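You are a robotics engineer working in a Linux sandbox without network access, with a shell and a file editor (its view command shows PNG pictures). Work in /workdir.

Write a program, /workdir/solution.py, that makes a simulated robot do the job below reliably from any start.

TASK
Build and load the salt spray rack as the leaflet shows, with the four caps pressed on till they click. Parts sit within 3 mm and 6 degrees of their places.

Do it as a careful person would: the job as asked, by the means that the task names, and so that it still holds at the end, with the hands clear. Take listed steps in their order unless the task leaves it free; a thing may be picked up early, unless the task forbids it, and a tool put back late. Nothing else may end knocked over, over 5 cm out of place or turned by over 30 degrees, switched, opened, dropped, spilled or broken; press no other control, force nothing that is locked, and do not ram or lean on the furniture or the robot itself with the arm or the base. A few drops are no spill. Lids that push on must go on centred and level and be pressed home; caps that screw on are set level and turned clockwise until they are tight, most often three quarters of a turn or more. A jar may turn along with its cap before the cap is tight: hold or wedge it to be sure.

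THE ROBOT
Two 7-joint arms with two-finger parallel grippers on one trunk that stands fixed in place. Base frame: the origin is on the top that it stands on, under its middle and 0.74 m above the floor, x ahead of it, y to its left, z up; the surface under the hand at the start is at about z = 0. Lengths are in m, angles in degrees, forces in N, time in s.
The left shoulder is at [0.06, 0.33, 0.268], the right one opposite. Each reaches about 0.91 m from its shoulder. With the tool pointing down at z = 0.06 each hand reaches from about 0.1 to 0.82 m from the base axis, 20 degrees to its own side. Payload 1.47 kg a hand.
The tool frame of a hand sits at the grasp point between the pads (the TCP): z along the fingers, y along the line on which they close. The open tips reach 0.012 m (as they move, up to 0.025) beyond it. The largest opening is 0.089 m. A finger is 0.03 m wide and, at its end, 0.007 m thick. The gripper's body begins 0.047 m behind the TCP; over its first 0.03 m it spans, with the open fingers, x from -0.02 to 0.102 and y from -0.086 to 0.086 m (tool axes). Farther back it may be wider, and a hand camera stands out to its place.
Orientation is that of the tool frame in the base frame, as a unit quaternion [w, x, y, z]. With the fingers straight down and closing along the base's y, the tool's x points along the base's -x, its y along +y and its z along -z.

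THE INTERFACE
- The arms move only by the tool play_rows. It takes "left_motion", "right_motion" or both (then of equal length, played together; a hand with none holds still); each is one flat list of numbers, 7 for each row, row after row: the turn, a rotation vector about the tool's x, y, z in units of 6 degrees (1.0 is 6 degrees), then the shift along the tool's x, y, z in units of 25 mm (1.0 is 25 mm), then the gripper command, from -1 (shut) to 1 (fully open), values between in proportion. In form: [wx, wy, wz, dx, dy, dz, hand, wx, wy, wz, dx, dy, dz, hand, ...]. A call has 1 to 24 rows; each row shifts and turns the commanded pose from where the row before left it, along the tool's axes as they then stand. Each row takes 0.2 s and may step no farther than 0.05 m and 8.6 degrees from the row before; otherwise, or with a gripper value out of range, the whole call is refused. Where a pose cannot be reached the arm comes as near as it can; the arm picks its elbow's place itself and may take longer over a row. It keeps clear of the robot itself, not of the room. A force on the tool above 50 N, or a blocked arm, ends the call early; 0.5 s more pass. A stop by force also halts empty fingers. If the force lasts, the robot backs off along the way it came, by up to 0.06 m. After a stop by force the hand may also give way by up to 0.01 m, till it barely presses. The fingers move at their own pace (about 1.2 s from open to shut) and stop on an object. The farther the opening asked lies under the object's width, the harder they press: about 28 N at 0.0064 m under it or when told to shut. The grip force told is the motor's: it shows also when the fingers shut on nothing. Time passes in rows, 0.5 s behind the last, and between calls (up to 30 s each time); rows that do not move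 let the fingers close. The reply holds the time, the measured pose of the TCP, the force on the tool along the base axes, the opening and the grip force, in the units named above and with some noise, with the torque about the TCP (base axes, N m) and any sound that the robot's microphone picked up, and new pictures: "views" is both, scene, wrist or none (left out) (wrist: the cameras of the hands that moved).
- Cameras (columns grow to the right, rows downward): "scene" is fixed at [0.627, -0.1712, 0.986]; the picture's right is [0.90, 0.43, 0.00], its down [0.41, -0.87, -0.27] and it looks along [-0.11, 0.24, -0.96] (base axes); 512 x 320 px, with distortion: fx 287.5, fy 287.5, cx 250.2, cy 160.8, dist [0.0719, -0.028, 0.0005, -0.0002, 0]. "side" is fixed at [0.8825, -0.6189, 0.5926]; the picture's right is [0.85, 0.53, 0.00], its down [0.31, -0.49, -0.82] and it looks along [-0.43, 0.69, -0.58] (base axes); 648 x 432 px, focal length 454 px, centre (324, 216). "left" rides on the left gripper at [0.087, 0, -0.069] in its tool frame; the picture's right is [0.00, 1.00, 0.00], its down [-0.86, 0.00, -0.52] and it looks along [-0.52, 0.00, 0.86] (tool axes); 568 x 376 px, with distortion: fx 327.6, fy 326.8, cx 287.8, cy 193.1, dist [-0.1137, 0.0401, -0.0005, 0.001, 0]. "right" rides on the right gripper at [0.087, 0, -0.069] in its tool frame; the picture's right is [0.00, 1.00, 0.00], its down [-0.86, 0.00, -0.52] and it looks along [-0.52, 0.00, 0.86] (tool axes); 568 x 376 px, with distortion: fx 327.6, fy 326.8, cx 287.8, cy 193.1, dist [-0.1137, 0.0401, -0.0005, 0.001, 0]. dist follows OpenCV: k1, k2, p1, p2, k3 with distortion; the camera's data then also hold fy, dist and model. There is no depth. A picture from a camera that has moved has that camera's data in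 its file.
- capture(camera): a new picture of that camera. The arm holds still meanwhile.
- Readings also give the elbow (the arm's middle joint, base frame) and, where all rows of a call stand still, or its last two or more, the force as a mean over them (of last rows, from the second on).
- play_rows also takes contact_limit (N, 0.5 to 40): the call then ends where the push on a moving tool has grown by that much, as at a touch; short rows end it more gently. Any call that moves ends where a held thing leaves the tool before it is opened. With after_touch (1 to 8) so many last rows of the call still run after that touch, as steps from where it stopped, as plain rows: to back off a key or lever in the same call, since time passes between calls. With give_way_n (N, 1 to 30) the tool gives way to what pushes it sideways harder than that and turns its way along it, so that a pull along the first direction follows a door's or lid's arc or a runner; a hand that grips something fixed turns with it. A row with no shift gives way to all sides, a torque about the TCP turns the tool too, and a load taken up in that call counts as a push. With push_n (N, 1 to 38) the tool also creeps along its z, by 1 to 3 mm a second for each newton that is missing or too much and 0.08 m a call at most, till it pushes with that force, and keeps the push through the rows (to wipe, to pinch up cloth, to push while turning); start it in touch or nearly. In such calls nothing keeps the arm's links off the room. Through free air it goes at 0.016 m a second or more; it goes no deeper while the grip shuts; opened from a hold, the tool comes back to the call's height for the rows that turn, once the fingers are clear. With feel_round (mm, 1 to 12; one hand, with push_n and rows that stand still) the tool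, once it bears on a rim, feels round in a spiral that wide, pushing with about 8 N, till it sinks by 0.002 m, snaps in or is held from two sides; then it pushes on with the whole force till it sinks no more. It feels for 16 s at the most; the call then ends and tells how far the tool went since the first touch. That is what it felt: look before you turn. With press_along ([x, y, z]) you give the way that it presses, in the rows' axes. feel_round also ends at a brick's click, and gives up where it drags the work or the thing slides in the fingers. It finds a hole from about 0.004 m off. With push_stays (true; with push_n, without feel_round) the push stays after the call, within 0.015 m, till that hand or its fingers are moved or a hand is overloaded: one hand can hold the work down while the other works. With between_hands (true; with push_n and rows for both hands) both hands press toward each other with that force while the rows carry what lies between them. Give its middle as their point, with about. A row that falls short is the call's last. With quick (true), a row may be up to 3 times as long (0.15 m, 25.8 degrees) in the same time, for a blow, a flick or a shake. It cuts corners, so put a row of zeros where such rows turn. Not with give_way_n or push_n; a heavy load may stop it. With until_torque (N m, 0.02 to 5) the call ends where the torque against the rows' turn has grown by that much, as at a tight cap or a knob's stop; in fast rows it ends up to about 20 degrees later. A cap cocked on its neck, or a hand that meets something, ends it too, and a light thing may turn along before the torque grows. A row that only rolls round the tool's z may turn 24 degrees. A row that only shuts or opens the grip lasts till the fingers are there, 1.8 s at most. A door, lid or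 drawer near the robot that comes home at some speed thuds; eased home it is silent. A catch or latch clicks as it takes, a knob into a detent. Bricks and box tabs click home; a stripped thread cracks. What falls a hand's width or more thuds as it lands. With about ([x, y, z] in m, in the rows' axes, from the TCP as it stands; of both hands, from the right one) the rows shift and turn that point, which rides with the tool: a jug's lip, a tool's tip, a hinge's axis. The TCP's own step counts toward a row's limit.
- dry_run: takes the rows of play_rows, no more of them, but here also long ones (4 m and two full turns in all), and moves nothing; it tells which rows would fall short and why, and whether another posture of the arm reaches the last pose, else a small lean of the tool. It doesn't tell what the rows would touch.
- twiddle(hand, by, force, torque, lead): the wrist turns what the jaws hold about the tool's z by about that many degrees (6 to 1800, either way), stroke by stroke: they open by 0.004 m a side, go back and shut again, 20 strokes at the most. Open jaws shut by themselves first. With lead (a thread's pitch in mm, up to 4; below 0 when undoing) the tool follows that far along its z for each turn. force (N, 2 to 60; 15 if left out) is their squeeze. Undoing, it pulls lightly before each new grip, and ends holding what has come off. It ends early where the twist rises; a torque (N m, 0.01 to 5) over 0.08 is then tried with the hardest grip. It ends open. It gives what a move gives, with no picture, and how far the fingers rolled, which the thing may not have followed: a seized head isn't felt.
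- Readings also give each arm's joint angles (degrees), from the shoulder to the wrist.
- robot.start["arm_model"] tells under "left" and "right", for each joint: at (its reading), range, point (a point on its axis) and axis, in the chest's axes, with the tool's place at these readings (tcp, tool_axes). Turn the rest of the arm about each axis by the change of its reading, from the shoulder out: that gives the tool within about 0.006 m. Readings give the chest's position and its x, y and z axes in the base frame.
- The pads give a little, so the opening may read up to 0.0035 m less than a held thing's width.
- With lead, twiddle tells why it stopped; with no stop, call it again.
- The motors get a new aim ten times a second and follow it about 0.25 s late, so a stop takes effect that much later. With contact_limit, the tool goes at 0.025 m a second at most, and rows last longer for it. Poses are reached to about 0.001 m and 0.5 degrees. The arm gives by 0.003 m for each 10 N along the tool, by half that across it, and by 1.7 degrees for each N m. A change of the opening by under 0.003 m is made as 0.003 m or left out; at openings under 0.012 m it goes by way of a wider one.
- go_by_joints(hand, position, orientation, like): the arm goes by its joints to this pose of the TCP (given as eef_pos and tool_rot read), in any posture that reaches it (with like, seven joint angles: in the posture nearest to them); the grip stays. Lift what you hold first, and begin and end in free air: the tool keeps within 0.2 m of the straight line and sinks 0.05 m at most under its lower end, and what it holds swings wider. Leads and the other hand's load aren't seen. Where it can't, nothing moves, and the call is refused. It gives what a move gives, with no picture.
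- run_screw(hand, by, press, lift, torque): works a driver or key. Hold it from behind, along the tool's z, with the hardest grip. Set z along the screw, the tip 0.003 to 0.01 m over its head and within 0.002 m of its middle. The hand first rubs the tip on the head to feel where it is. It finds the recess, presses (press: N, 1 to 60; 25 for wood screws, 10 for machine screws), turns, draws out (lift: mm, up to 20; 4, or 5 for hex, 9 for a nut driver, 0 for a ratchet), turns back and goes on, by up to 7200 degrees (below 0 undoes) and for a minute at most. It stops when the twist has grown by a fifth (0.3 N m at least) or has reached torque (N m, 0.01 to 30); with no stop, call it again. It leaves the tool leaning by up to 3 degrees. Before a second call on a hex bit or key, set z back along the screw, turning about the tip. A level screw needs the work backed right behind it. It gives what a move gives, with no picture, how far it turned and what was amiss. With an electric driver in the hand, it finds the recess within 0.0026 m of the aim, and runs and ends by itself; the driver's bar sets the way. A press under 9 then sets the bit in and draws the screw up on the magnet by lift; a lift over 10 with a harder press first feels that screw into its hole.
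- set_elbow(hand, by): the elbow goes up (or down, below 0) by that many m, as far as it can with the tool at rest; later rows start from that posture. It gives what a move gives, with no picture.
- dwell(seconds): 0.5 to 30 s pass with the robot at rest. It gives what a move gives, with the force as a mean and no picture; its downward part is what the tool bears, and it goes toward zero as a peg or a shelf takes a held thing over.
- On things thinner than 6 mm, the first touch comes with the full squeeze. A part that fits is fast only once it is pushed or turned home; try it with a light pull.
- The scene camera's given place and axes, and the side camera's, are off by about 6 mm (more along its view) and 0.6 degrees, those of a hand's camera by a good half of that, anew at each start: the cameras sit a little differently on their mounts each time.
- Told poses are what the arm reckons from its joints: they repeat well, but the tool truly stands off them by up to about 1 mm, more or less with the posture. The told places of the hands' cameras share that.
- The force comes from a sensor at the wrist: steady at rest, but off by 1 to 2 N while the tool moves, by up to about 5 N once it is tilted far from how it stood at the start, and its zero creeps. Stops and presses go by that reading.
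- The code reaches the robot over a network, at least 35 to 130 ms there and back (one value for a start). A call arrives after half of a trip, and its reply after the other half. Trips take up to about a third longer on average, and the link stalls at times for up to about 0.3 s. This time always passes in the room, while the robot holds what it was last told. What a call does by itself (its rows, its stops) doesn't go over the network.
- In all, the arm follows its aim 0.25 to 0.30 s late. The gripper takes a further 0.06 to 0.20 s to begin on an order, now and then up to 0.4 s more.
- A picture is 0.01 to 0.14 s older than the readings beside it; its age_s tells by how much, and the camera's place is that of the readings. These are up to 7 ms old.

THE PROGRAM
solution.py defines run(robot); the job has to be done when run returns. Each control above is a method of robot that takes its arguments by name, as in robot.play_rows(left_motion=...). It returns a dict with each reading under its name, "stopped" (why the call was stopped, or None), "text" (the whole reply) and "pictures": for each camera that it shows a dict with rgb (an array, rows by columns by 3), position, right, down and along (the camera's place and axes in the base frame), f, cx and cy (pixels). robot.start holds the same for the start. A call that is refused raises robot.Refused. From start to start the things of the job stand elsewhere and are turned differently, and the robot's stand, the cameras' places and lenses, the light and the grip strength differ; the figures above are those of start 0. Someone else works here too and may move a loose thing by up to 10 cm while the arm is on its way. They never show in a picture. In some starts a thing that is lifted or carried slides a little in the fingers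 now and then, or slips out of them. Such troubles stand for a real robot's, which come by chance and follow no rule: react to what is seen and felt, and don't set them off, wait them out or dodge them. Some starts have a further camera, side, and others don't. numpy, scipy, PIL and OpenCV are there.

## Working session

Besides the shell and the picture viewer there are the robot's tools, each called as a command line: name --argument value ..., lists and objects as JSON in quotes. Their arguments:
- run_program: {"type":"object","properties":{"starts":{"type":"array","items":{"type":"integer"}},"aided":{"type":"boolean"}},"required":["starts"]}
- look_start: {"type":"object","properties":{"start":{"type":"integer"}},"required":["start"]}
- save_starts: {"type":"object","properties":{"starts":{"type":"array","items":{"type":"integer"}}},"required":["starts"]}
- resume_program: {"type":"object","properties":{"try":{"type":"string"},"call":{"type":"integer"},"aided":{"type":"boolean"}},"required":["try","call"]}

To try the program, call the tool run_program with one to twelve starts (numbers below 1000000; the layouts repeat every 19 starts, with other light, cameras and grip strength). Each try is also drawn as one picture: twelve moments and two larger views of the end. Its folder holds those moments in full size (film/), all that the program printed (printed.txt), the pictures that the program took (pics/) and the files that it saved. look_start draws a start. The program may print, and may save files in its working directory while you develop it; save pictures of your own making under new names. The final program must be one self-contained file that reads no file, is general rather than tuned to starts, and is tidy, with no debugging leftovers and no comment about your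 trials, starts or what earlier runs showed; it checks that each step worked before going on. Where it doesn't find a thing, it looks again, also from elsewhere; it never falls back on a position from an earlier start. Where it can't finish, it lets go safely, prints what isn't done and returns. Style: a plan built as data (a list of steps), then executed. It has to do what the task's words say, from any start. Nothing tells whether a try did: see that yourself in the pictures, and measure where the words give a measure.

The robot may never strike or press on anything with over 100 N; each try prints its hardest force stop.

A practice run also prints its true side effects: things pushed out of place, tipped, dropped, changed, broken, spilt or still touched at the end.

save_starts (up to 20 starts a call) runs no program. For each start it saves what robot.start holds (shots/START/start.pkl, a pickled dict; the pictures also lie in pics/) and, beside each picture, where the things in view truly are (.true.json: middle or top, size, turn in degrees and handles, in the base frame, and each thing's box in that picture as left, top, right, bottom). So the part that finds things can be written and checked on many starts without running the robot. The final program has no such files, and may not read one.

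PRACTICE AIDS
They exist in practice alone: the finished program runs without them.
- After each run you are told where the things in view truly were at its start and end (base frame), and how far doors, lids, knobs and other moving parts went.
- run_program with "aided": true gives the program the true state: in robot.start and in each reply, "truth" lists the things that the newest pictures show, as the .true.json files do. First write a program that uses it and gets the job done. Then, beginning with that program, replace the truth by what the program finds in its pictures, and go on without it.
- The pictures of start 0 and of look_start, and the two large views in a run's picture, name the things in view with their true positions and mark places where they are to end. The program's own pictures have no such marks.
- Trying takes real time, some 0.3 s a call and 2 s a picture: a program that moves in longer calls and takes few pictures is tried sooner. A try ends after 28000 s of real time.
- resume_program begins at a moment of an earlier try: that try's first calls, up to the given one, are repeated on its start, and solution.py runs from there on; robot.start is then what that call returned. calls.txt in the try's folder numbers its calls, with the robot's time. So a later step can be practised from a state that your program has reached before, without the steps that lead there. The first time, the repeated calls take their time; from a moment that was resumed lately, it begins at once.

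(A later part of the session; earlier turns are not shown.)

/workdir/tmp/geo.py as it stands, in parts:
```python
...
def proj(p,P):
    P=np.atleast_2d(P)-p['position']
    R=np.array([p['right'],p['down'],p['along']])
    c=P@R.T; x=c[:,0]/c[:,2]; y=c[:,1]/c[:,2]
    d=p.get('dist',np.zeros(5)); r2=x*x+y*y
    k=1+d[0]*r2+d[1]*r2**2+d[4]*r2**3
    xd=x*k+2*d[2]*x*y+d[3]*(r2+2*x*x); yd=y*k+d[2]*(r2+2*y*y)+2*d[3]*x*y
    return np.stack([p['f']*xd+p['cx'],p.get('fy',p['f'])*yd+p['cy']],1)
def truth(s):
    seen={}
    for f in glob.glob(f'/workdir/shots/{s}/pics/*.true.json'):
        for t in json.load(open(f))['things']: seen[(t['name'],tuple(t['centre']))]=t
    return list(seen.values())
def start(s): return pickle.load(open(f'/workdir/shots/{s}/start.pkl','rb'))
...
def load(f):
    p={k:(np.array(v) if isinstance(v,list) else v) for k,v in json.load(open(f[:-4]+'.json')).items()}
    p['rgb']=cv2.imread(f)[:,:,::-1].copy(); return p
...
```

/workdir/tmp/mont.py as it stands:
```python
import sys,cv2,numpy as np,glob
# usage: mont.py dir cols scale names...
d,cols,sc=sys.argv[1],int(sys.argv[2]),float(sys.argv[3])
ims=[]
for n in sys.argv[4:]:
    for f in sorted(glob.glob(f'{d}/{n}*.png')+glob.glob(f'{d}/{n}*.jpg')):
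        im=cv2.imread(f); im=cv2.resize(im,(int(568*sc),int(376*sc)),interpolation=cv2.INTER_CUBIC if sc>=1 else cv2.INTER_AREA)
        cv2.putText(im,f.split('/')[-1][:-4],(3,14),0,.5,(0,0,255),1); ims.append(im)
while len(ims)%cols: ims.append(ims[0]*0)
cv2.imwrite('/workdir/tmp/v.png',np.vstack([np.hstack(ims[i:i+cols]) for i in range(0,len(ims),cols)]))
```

```bash
cd /workdir && cat tmp/ba.py && cat tmp/lib1.py && ls runs/007_start39 runs/007_start39/pics | head -80
```

```text
import sys; sys.path.insert(0,'tmp')
from geo import *
from scipy.optimize import least_squares
from scipy.ndimage import map_coordinates,gaussian_filter
D='runs/003_start0/pics/'
V=[load(D+f'{n:03d}_right.png') for n in (4,8,11,15,22,29,32,36,39,43,46)]
H=[[.44+a,b,.03] for a in(-.045,.045) for b in(-.1,.1)]+[[x,b,.028] for x in(.553,.615) for b in(-.1,-.048,.048,.1)]
H=np.array(H); rad=np.array([.0065]*4+[.0065,.009,.009,.0065]*2)
def hole(p,c,r):
    res=.00025; im=ortho(p,c,.04,.04,res).astype('f4').mean(2)
    px=proj(p,c)[0]
    if not(15<px[0]<553 and 15<px[1]<361): return None
    g=gaussian_filter(im,2); n=im.shape[0]//2
    k=np.zeros((81,81),'f4'); yy,xx=np.mgrid[-40:41,-40:41]; rr=np.hypot(xx,yy)*res
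    k[rr<r]=-1/(rr<r).sum(); ring=(rr>r)&(rr<r+.003); k[ring]=1/ring.sum()
    s=cv2.filter2D(g,-1,k); s[:40]=s[-40:]=0; s[:,:40]=s[:,-40:]=0
    iy,ix=np.unravel_index(s.argmax(),s.shape); cx,cy=float(ix),float(iy)
    if s.max()<30: return None
    th=np.linspace(0,2*np.pi,60,endpoint=False); t=np.arange(r-.002,r+.002,.00005)/res
    for it in range(2):
        pr=map_coordinates(g,[cy+np.sin(th)[:,None]*t,cx+np.cos(th)[:,None]*t],order=1)
        R=t[np.gradient(pr,axis=1).argmax(1)]
        A=np.c_[np.cos(th),np.sin(th),th*0+1]
        o=least_squares(lambda z:A@z-R,[0,0,r/res],loss='cauchy',f_scale=1)
        cx+=o.x[0]; cy+=o.x[1]
    if np.median(abs(o.fun))>1.2: return None
    return proj(p,np.array(c)+[(cy-n)*res,(cx-n)*res,0])[0],o.x[2]*res
e=np.zeros(7)
for it in range(3):
    obs=[]
    for i,p in enumerate(V):
        for j in range(12):
            m=hole(corr(p,e),H[j],rad[j])
            if m: obs.append((i,j,*m))
    for usef in (1,0):
        def f(z):
            HH=z[7:].reshape(12,3); ee=z[:7].copy(); ee[6]*=usef; C=[corr(p,ee) for p in V]
            return np.concatenate([proj(C[i],HH[j])[0]-m for i,j,m,r in obs]+[(HH[4:,2]-.028)*1e3,[z[6]*1e-3]])
        o=least_squares(f,np.r_[e,H.ravel()],loss='soft_l1',f_scale=.3,x_scale=1e-3)
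        print(len(obs),np.round(np.degrees(o.x[:3]),2),np.round(o.x[3:7]*1e3,2),np.sqrt(np.mean(o.fun**2)))
    e=o.x[:7].copy(); e[6]=0; H=o.x[7:].reshape(12,3)
for j in range(12): print(np.round(H[j]*1e3,2),np.round(np.mean([r for i,jj,m,r in obs if jj==j])*2e3,2))
r=o.fun[:2*len(obs)].reshape(-1,2)
for i in range(len(V)):
    k=[n for n,ob in enumerate(obs) if ob[0]==i]; print(i,len(k),np.round(r[k].mean(0),2),np.round(r[k].std(0),2))
np.save('tmp/e0r.npy',e)
import numpy as np, time, json
from scipy.spatial.transform import Rotation as Rot
def Rq(q): return Rot.from_quat([q[1],q[2],q[3],q[0]]).as_matrix()
DOWN=np.diag([-1.,1,-1])
def orient(yaw=0,tilt=0,roll=0):
    return Rot.from_euler('z',yaw,degrees=True).as_matrix()@DOWN@Rot.from_euler('y',tilt,degrees=True).as_matrix()@Rot.from_euler('x',roll,degrees=True).as_matrix()
def frame(z,x):
    z=np.array(z,float); z/=np.linalg.norm(z); x=np.array(x,float); x-=z*(x@z); x/=np.linalg.norm(x); return np.c_[x,np.cross(z,x),z]
class B:
    def __init__(s,robot):
        s.r=robot; s.last=robot.start; s.g={'left':1,'right':1}; s.c={h:s.pose(h) for h in s.g}
    def pose(s,h): return np.array(s.last[h+'_eef_pos']),Rq(s.last[h+'_tool_rot'])
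    def sync(s,h): s.c[h]=s.pose(h)
    def show(s,h,tag=''):
        p,R=s.c[h]; q,Q=s.pose(h); L=s.last
        print(tag,h[0],L['t'],q,'err',np.round((q-p)*1e3,1),np.round(np.degrees(Rot.from_matrix(Q@R.T).as_rotvec()),1),'F',L[h+'_ft_force'],'w',L[h+'_opening'],L[h+'_grasp_force'],'J',np.round(L[h+'_joint angles']).astype(int),(L['stopped'] or '')[:110],[(k,v) for k,v in L.items() if not k.startswith(('left','right','chest','stopped')) and k not in('t','text','truth','pictures')] or '')
    def move(s,h,p,R=None,g=None,step=.04,views='none',**kw):
        p0,R0=s.c[h]; R=R0 if R is None else R; p=np.array(p,float)
        if g is not None: s.g[h]=g
        w=Rot.from_matrix(R0.T@R).as_rotvec()
        n=int(max(1,np.ceil(np.linalg.norm(p-p0)/step),np.ceil(np.degrees(np.linalg.norm(w))/8)))
        rows=[]
        for i in range(n):
            Ri=R0@Rot.from_rotvec(w*i/n).as_matrix()
            rows+=[*(np.degrees(w/n)/6),*(Ri.T@(p-p0)/n/.025),s.g[h]]
        rows=[float(x) for x in rows]
        for k in range(0,len(rows),168):
            s.last=s.r.play_rows(**{h+'_motion':rows[k:k+168]},views=views if k+168>=len(rows) else 'none',**kw)
        s.c[h]=(p,R); s.show(h)
        if s.last['stopped']: s.sync(h)
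        return s.last
    def grip(s,h,g):
        s.g[h]=g
        s.last=s.r.play_rows(**{h+'_motion':[0,0,0,0,0,0,float(g)]},views='none'); s.show(h,'grip')
    def tr(s,name):
        r=s.r.capture(camera='scene')
        print('   TRUTH',[(t['centre'],t['yaw'],t['tilt']) for t in r['truth'] if name in t['name']])
runs/007_start39:
calls.txt
film
film.png
meta.json
pics
printed.txt
solution.py

runs/007_start39/pics:
000_left.json
000_left.png
000_right.json
000_right.png
000_scene.json
000_scene.png
000_side.json
000_side.png
004_scene.json
004_scene.png
006_right.json
006_right.png
009_right.json
009_right.png
011_right.json
011_right.png
014_right.json
014_right.png
016_right.json
016_right.png
019_right.json
019_right.png
021_right.json
021_right.png
024_right.json
024_right.png
027_right.json
027_right.png
031_right.json
031_right.png
035_right.json
035_right.png
038_right.json
038_right.png
042_right.json
042_right.png
046_right.json
046_right.png
049_right.json
049_right.png
053_right.json
053_right.png
057_right.json
057_right.png
062_left.json
062_left.png
064_left.json
064_left.png
067_left.json
067_left.png
069_left.json
069_left.png
072_left.json
072_left.png
074_left.json
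074_left.png
077_left.json
077_left.png
079_left.json
079_left.png
083_left.json
083_left.png
086_left.json
086_left.png
090_left.json
090_left.png
094_left.json
094_left.png
097_left.json
097_left.png
```

```bash
cd /workdir && python3 tmp/mont.py runs/007_start39/pics 3 0.9 006 009 011 014 016 019 021 024 027 062 069 074 && cat runs/007_start39/pics/006_right.json && python3 -c "
import sys; sys.path.insert(0,'tmp')
from geo import *
for t in truth(1): print(t)
"
```

```text
{"position": [0.4894, 0.0866, 0.2893], "right": [1.0, 0.001, -0.0017], "down": [0.0018, -0.8563, 0.5164], "along": [-0.0009, -0.5164, -0.8563], "f": 327.6, "cx": 287.8, "cy": 193.1, "fy": 326.8, "dist": [-0.1137, 0.0401, -0.0005, 0.001, 0], "model": "radial", "age_s": 0.101}{'name': 'steel coupon', 'centre': [0.395, 0.25, 0.045], 'size': [0.05, 0.003, 0.07], 'yaw': 90.0, 'tilt': 0, 'foot_top_z': [0.01, 0.08], 'box': [356, 52, 427, 67]}
{'name': 'rack post', 'centre': [0.405, -0.23, 0.058], 'size': [0.022, 0.022, 0.096], 'yaw': 90.0, 'tilt': 0, 'foot_top_z': [0.01, 0.106]}
{'name': 'rack post', 'centre': [0.405, -0.295, 0.058], 'size': [0.022, 0.022, 0.096], 'yaw': 90.0, 'tilt': 0, 'foot_top_z': [0.01, 0.106]}
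{'name': 'rack post', 'centre': [0.475, -0.23, 0.058], 'size': [0.022, 0.022, 0.096], 'yaw': 90.0, 'tilt': 0, 'foot_top_z': [0.01, 0.106]}
{'name': 'rack post', 'centre': [0.475, -0.295, 0.058], 'size': [0.022, 0.022, 0.096], 'yaw': 90.0, 'tilt': 0, 'foot_top_z': [0.01, 0.106]}
{'name': 'hanging rail', 'centre': [0.553, -0.05, 0.023], 'size': [0.23, 0.034, 0.01], 'yaw': 90.0, 'tilt': 0, 'foot_top_z': [0.018, 0.028], 'box': [31, 175, 214, 204]}
{'name': 'yellow zinc specimen bolt', 'centre': [0.428, 0.117, 0.04], 'size': [0.024, 0.028, 0.06], 'yaw': 167.0, 'tilt': 0, 'foot_top_z': [0.01, 0.07], 'box': [230, 77, 261, 111]}
{'name': 'black oxide specimen bolt', 'centre': [0.439, 0.192, 0.04], 'size': [0.024, 0.028, 0.06], 'yaw': -38.0, 'tilt': 0, 'foot_top_z': [0.01, 0.07], 'box': [312, 88, 340, 123]}
{'name': 'hanging rail', 'centre': [0.615, -0.05, 0.023], 'size': [0.23, 0.034, 0.01], 'yaw': 90.0, 'tilt': 0, 'foot_top_z': [0.018, 0.028], 'box': [49, 216, 220, 242]}
{'name': 'yellow zinc specimen bolt', 'centre': [0.606, 0.11, 0.04], 'size': [0.024, 0.028, 0.06], 'yaw': 149.0, 'tilt': 0, 'foot_top_z': [0.01, 0.07], 'box': [237, 215, 259, 257]}
{'name': 'black oxide specimen bolt', 'centre': [0.629, 0.166, 0.04], 'size': [0.024, 0.028, 0.06], 'yaw': -143.0, 'tilt': 0, 'foot_top_z': [0.01, 0.07], 'box': [284, 229, 305, 271]}
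{'name': 'post cap', 'centre': [0.408, -0.387, 0.019], 'size': [0.022, 0.022, 0.017], 'yaw': 106.0, 'tilt': 0, 'foot_top_z': [0.01, 0.027]}
{'name': 'post cap', 'centre': [0.574, -0.28, 0.019], 'size': [0.022, 0.022, 0.017], 'yaw': 49.0, 'tilt': 0, 'foot_top_z': [0.01, 0.027]}
{'name': 'post cap', 'centre': [0.676, -0.313, 0.009], 'size': [0.022, 0.022, 0.017], 'yaw': 35.0, 'tilt': 180, 'foot_top_z': [0.0, 0.017]}
{'name': 'post cap', 'centre': [0.482, -0.383, 0.019], 'size': [0.022, 0.022, 0.017], 'yaw': 66.0, 'tilt': 0, 'foot_top_z': [0.01, 0.027]}
{'name': 'salt spray rack leaflet', 'centre': [0.237, -0.056, 0.133], 'size': [0.42, 0.193, 0.265], 'yaw': 92.0, 'tilt': 0, 'foot_top_z': [0.0, 0.265]}
```

View /workdir/tmp/v.png

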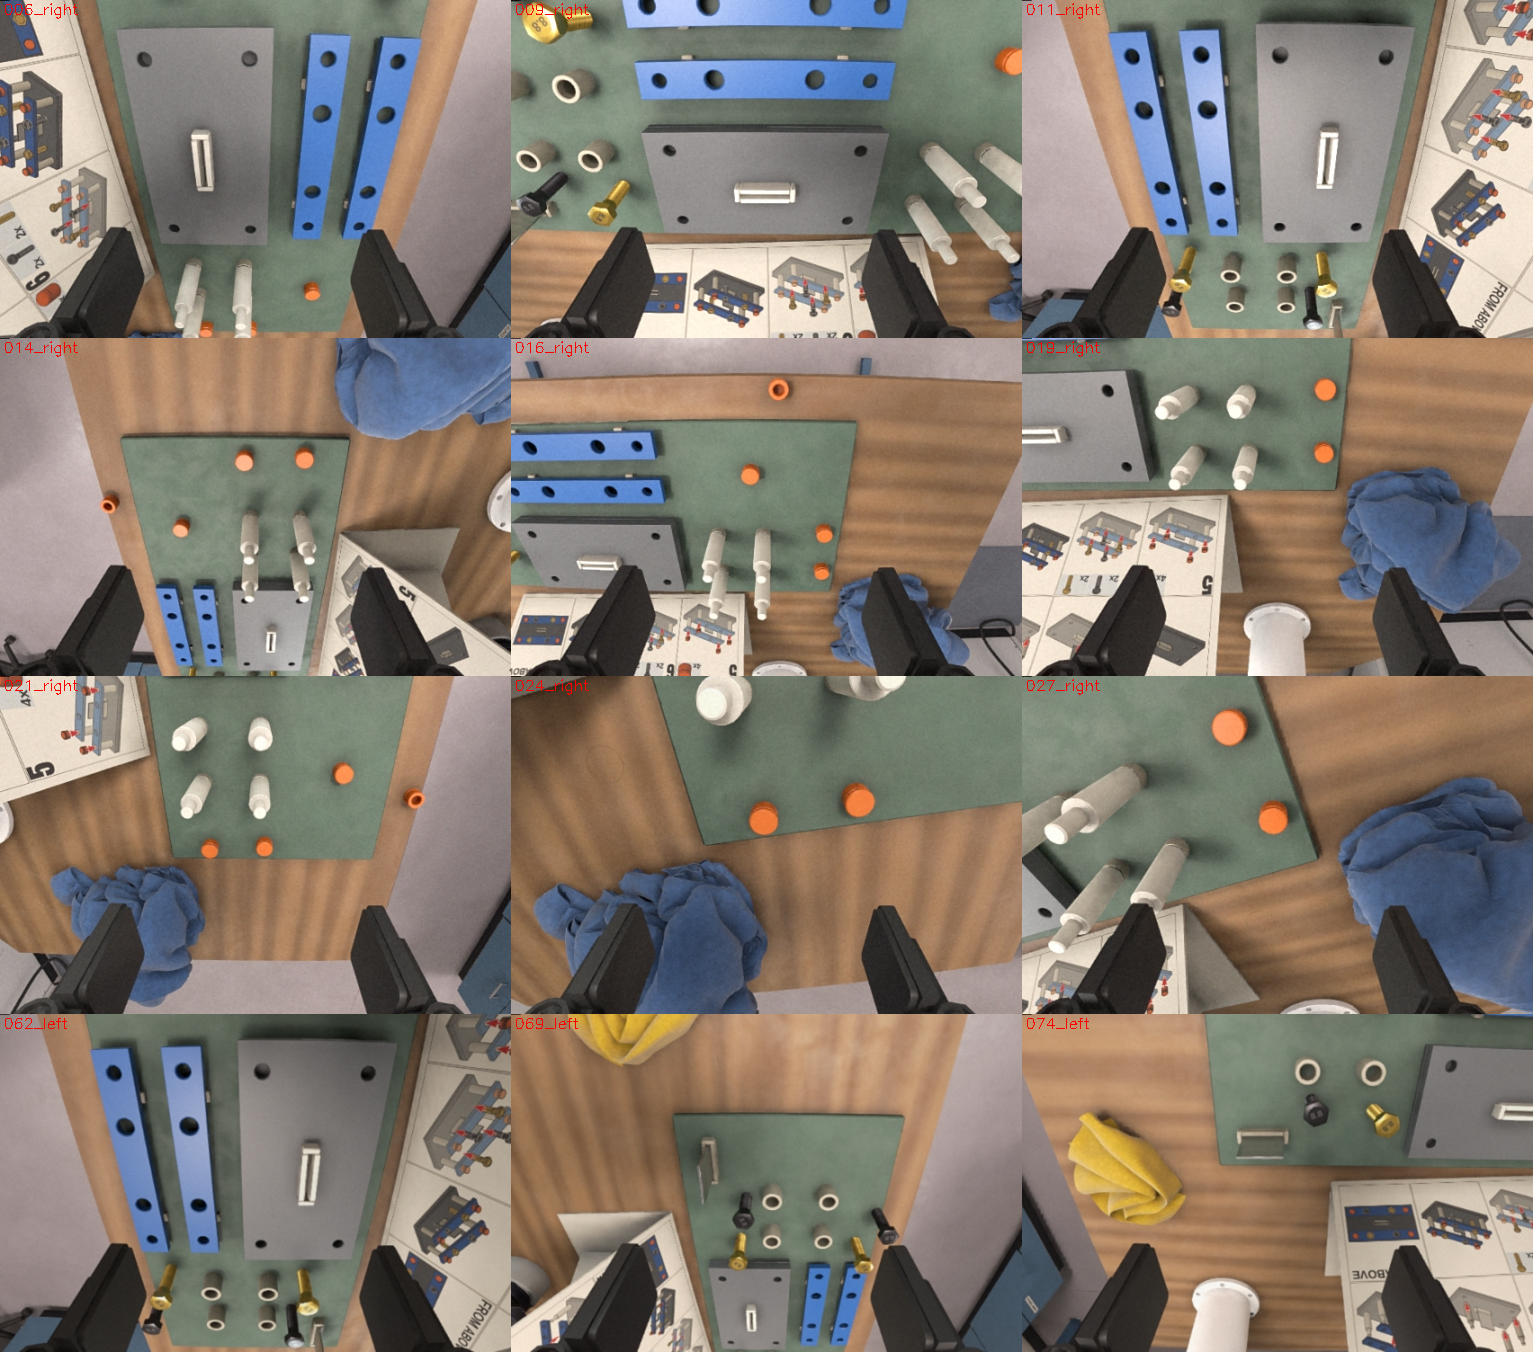

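```bash
cd /workdir && cat > tmp/data.py <<'E'
import sys; sys.path.insert(0,'/workdir/tmp')
from geo import *
import os
STARTS=[39,40,41,42,43,45,46,49,51,53,54,55]
def data(s,run='007'):
    d=f'/workdir/runs/{run}_start{s}/'
    meta=json.load(open(d+'meta.json'))
    fs=[f for f in sorted(glob.glob(d+'pics/*.png')) if not os.path.basename(f).startswith('000') and 'scene' not in f]
    assert len(fs)==len(meta)
    V=[]
    for f,m in zip(fs,meta):
        p=load(f); p.update(tag=m['tag'],hand=m['hand'],file=f); V.append(p)
    T=truth(s%19)
    c=[t for t in T if 'coupon' in t['name']][0]['centre']; O=np.array([c[0]+.045,c[1]-.3,0])
    return V,T,O
E
cat > tmp/col.py <<'E'
from data import *
def col(p,P):
    q=proj(p,P)[0].round().astype(int)
    if not(3<q[0]<564 and 3<q[1]<372): return np.array([np.nan]*3)
    return np.median(p['rgb'][q[1]-2:q[1]+3,q[0]-2:q[0]+3].reshape(-1,3),0)
for s in STARTS:
    V,T,O=data(s)
    for h in('right','left'):
        S=[p for p in V if p['hand']==h and p['tag']=='survey'][:3]
        o=[]
        for P in ([.03,.05,.034],[.085,0,.01],[.113,0,.028]):
            o.append(' '.join('%d,%d,%d'%tuple(np.nan_to_num(col(p,O+P))) for p in S))
        print(s,h[0],' | '.join(o))
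E
python3 tmp/col.py
```

```text
39 r 134,130,129 150,147,146 168,163,161 | 82,88,79 95,103,92 102,111,97 | 79,130,203 108,152,226 170,190,238
39 l 141,136,133 125,120,119 113,109,108 | 83,89,79 81,87,76 73,79,70 | 143,160,199 93,129,191 66,107,170
40 r 148,156,165 144,151,160 174,181,191 | 93,111,107 91,105,101 103,117,115 | 85,150,252 102,155,243 169,208,254
40 l 136,145,153 115,121,129 114,120,129 | 79,92,90 70,85,82 68,81,78 | 134,168,227 81,128,205 62,115,198
41 r 127,135,138 123,131,135 142,152,156 | 70,86,79 72,87,79 73,87,80 | 71,125,201 83,133,206 120,157,214
41 l 146,148,153 117,118,122 120,122,125 | 73,82,76 64,74,69 71,80,74 | 122,153,209 80,122,189 70,118,192
42 r 118,121,123 122,124,126 165,166,166 | 69,80,74 69,80,75 73,83,77 | 57,111,185 68,113,182 97,131,190
42 l 136,142,147 99,103,109 87,92,98 | 60,69,68 55,67,63 49,60,58 | 83,115,177 54,95,162 40,83,148
43 r 138,136,138 141,141,142 169,166,166 | 85,95,85 83,96,94 91,100,92 | 80,136,217 94,140,213 140,169,225
43 l 178,172,172 136,133,134 140,137,137 | 93,100,91 83,91,83 90,98,88 | 147,176,232 92,135,208 80,133,213
45 r 147,152,162 138,143,151 180,183,191 | 89,102,99 82,99,111 98,111,108 | 78,142,233 92,141,219 150,181,240
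45 l 196,202,212 144,150,162 132,138,149 | 105,121,120 88,103,101 80,96,92 | 164,200,255 96,152,241 68,131,222
46 r 160,149,148 160,149,147 193,178,175 | 100,103,92 96,100,90 107,110,99 | 90,139,217 112,149,219 177,194,244
46 l 179,179,184 141,142,146 146,147,152 | 101,112,105 92,103,97 99,113,105 | 159,191,248 102,150,228 91,153,246
49 r 113,110,109 117,113,112 153,147,143 | 69,75,67 68,76,69 76,82,73 | 60,105,170 73,109,169 113,137,185
49 l 167,166,165 131,132,133 117,118,119 | 82,92,84 76,87,79 73,82,75 | 124,154,212 82,128,201 65,116,191
51 r 135,134,134 142,139,141 198,192,190 | 80,88,82 78,86,78 105,110,102 | 70,122,200 79,122,192 128,162,227
51 l 176,173,173 126,127,128 111,111,112 | 78,88,80 71,79,73 63,72,66 | 111,143,208 72,117,190 55,102,171
53 r 157,155,150 129,127,124 183,176,168 | 89,99,88 77,85,75 91,97,85 | 79,138,221 74,118,184 107,142,202
53 l 178,167,157 136,129,124 123,118,112 | 79,84,72 75,79,68 69,76,64 | 105,134,188 75,117,180 61,105,168
54 r 169,170,179 162,162,172 177,176,186 | 105,117,111 100,112,107 105,115,112 | 102,166,255 113,166,254 168,199,255
54 l 163,159,169 138,135,144 150,147,157 | 96,102,102 85,92,89 90,99,97 | 157,181,242 96,140,220 91,144,235
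55 r 124,122,126 110,108,112 144,141,145 | 74,82,76 67,74,69 81,87,82 | 72,119,193 75,110,173 123,146,200
55 l 157,155,156 120,120,121 122,121,123 | 85,94,86 76,85,77 78,86,78 | 136,162,213 86,133,205 76,127,203
```

```bash
cd /workdir && cat > tmp/m2.py <<'E'
from data import *
ims=[]
for s in STARTS:
    V,T,O=data(s)
    for h,i in (('right',4),('left',4)):
        p=[p for p in V if p['hand']==h and p['tag']=='survey'][i]
        im=cv2.resize(p['rgb'][:,:,::-1],(398,263),interpolation=cv2.INTER_AREA); cv2.putText(im,f'{s}{h[0]}',(3,14),0,.5,(0,0,255),1); ims.append(im)
cv2.imwrite('tmp/v.png',np.vstack([np.hstack(ims[i:i+4]) for i in range(0,24,4)]))
E
python3 tmp/m2.py
```

```text
(no output)
```

View /workdir/tmp/v.png

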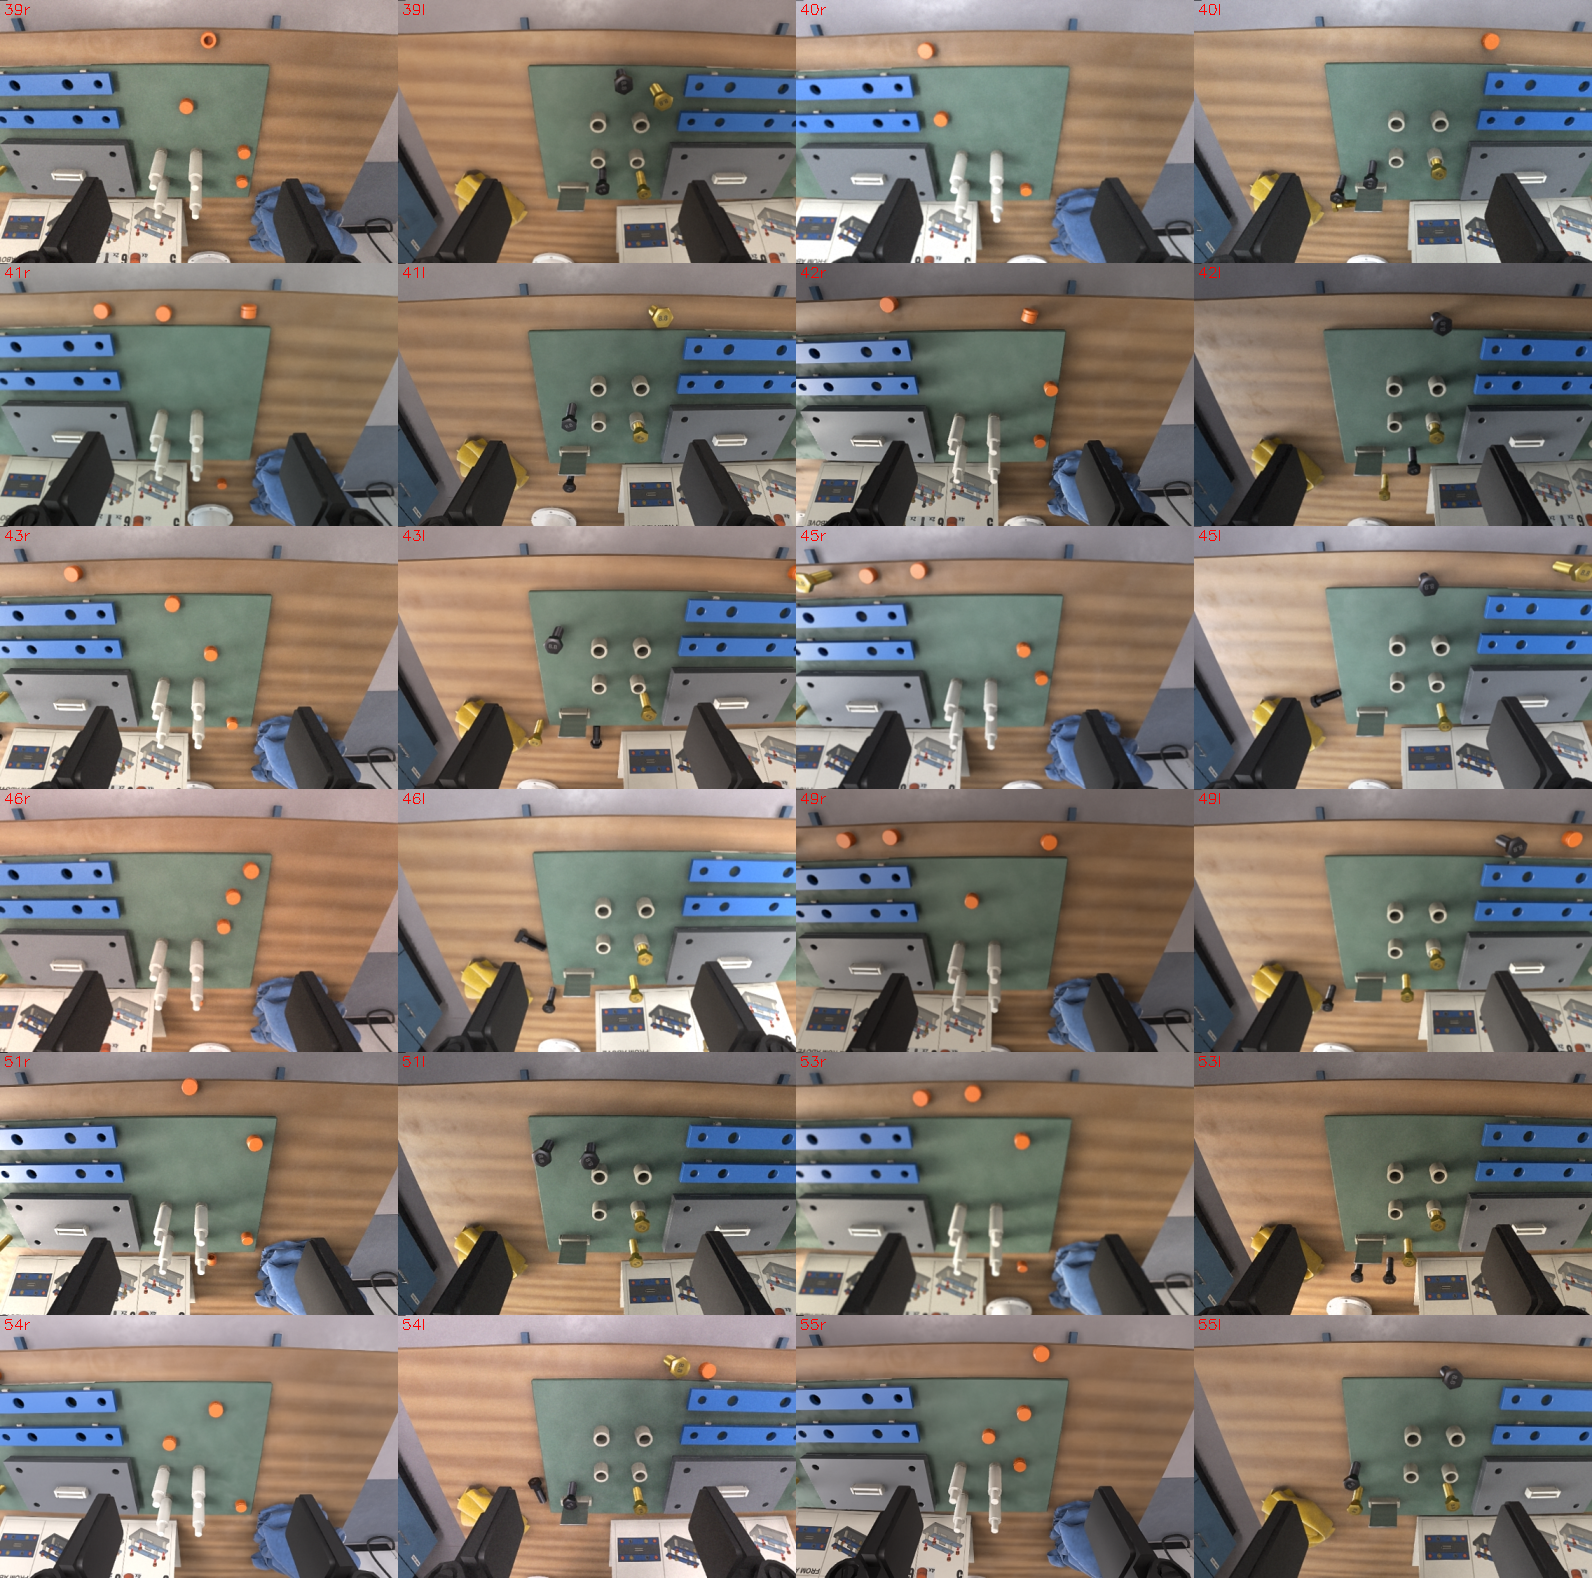

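```bash
cd /workdir
cat > tmp/m3.py <<'E'
from data import *
ims=[]
for s in STARTS[:8]:
    V,T,O=data(s)
    c=O+[-.045,.3,.05]
    for p in [p for p in V if p['hand']=='left' and p['tag']=='survey'][3:]+[p for p in V if 'coupon' in p['tag']]:
        q=proj(p,c)[0]; d=np.linalg.norm(c-p['position']); k=d/.3*1.6
        M=np.array([[k,0,95-k*q[0]],[0,k,95-k*q[1]]])
        ims.append(cv2.warpAffine(p['rgb'][:,:,::-1],M,(190,190),flags=cv2.INTER_CUBIC))
cv2.imwrite('tmp/v.png',np.vstack([np.hstack(ims[i:i+6]) for i in range(0,len(ims),6)]))
E
python3 tmp/m3.py; python3 -c "
import sys; sys.path.insert(0,'tmp')
from geo import *
for s in (0,5):
  S=start(s)
  m=S['arm_model']
  for j in m['right']['joints'] if isinstance(m['right'],dict) and 'joints' in m['right'] else [m['right']]: print(j)
  p=S['pictures']['right']; print({k:v for k,v in p.items() if k!='rgb'}, S['right_eef_pos'],S['right_tool_rot'])
"
```

```text
{'at': [83.13, -20.87, -51.38, 122.56, -17.13, 71.63, -140.81], 'range': [[-175.0, 175.0], [-116.0, 118.0], [-175.0, 175.0], [-3.0, 181.0], [-175.0, 175.0], [-95.0, 178.0], [-175.0, 175.0]], 'point': [[0.06, -0.33, 0.0], [0.06, -0.33, 0.0], [0.0475, -0.4336, 0.2738], [0.0919, -0.4082, 0.2855], [0.3763, -0.2056, 0.2478], [0.3763, -0.2056, 0.2478], [0.4352, -0.1577, 0.1507]], 'axis': [[0.0, 0.0, 1.0], [-0.9928, 0.1197, 0.0], [-0.0426, -0.3537, 0.9344], [-0.5324, 0.7994, 0.2784], [0.7355, 0.5996, -0.3154], [-0.6322, 0.7748, -0.0012], [0.0005, -0.0012, -1.0]], 'slides': [False, False, False, False, False, False, False], 'tcp': [0.4353, -0.1579, 0.0009], 'tool_axes': [[-1.0, -0.0004, -0.0005], [-0.0004, 1.0, -0.0012], [0.0005, -0.0012, -1.0]]}
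{'position': array([ 0.3481, -0.1575,  0.3382]), 'right': array([-0.0017,  1.    , -0.0026]), 'down': array([0.856 , 0.0028, 0.517 ]), 'along': array([ 0.517 , -0.0014, -0.856 ]), 'f': 327.6, 'cx': 287.8, 'cy': 193.1, 'fy': 326.8, 'dist': array([-0.1137,  0.0401, -0.0005,  0.001 ,  0.    ]), 'model': 'radial', 'age_s': 0.027} [0.4353, -0.1578, 0.2689] [0.0, 0.0, 1.0, -0.001]
{'at': [55.17, -23.28, -18.77, 125.76, -7.26, 76.57, -140.26], 'range': [[-175.0, 175.0], [-116.0, 118.0], [-175.0, 175.0], [-3.0, 181.0], [-175.0, 175.0], [-95.0, 178.0], [-175.0, 175.0]], 'point': [[0.06, -0.33, 0.0], [0.06, -0.33, 0.0], [-0.0061, -0.4251, 0.2692], [0.0338, -0.3972, 0.2888], [0.3107, -0.1814, 0.2837], [0.3107, -0.1814, 0.2837], [0.369, -0.1327, 0.1866]], 'axis': [[0.0, 0.0, 1.0], [-0.8209, 0.5711, 0.0], [-0.2258, -0.3245, 0.9186], [-0.6084, 0.7834, 0.1272], [0.7494, 0.6198, -0.2331], [-0.6365, 0.7713, 0.0044], [-0.0035, 0.0028, -1.0]], 'slides': [False, False, False, False, False, False, False], 'tcp': [0.3685, -0.1323, 0.0368], 'tool_axes': [[-1.0, 0.0036, 0.0035], [0.0037, 1.0, 0.0028], [-0.0035, 0.0028, -1.0]]}
{'position': array([ 0.2823, -0.132 ,  0.3733]), 'right': array([0.0027, 1.    , 0.003 ]), 'down': array([ 0.8585, -0.0038,  0.5128]), 'along': array([ 0.5128,  0.0012, -0.8585]), 'f': 327.6, 'cx': 287.8, 'cy': 193.1, 'fy': 326.8, 'dist': array([-0.1137,  0.0401, -0.0005,  0.001 ,  0.    ]), 'model': 'radial', 'age_s': 0.045} [0.3685, -0.1322, 0.3048] [-0.002, 0.002, 1.0, 0.002]
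```

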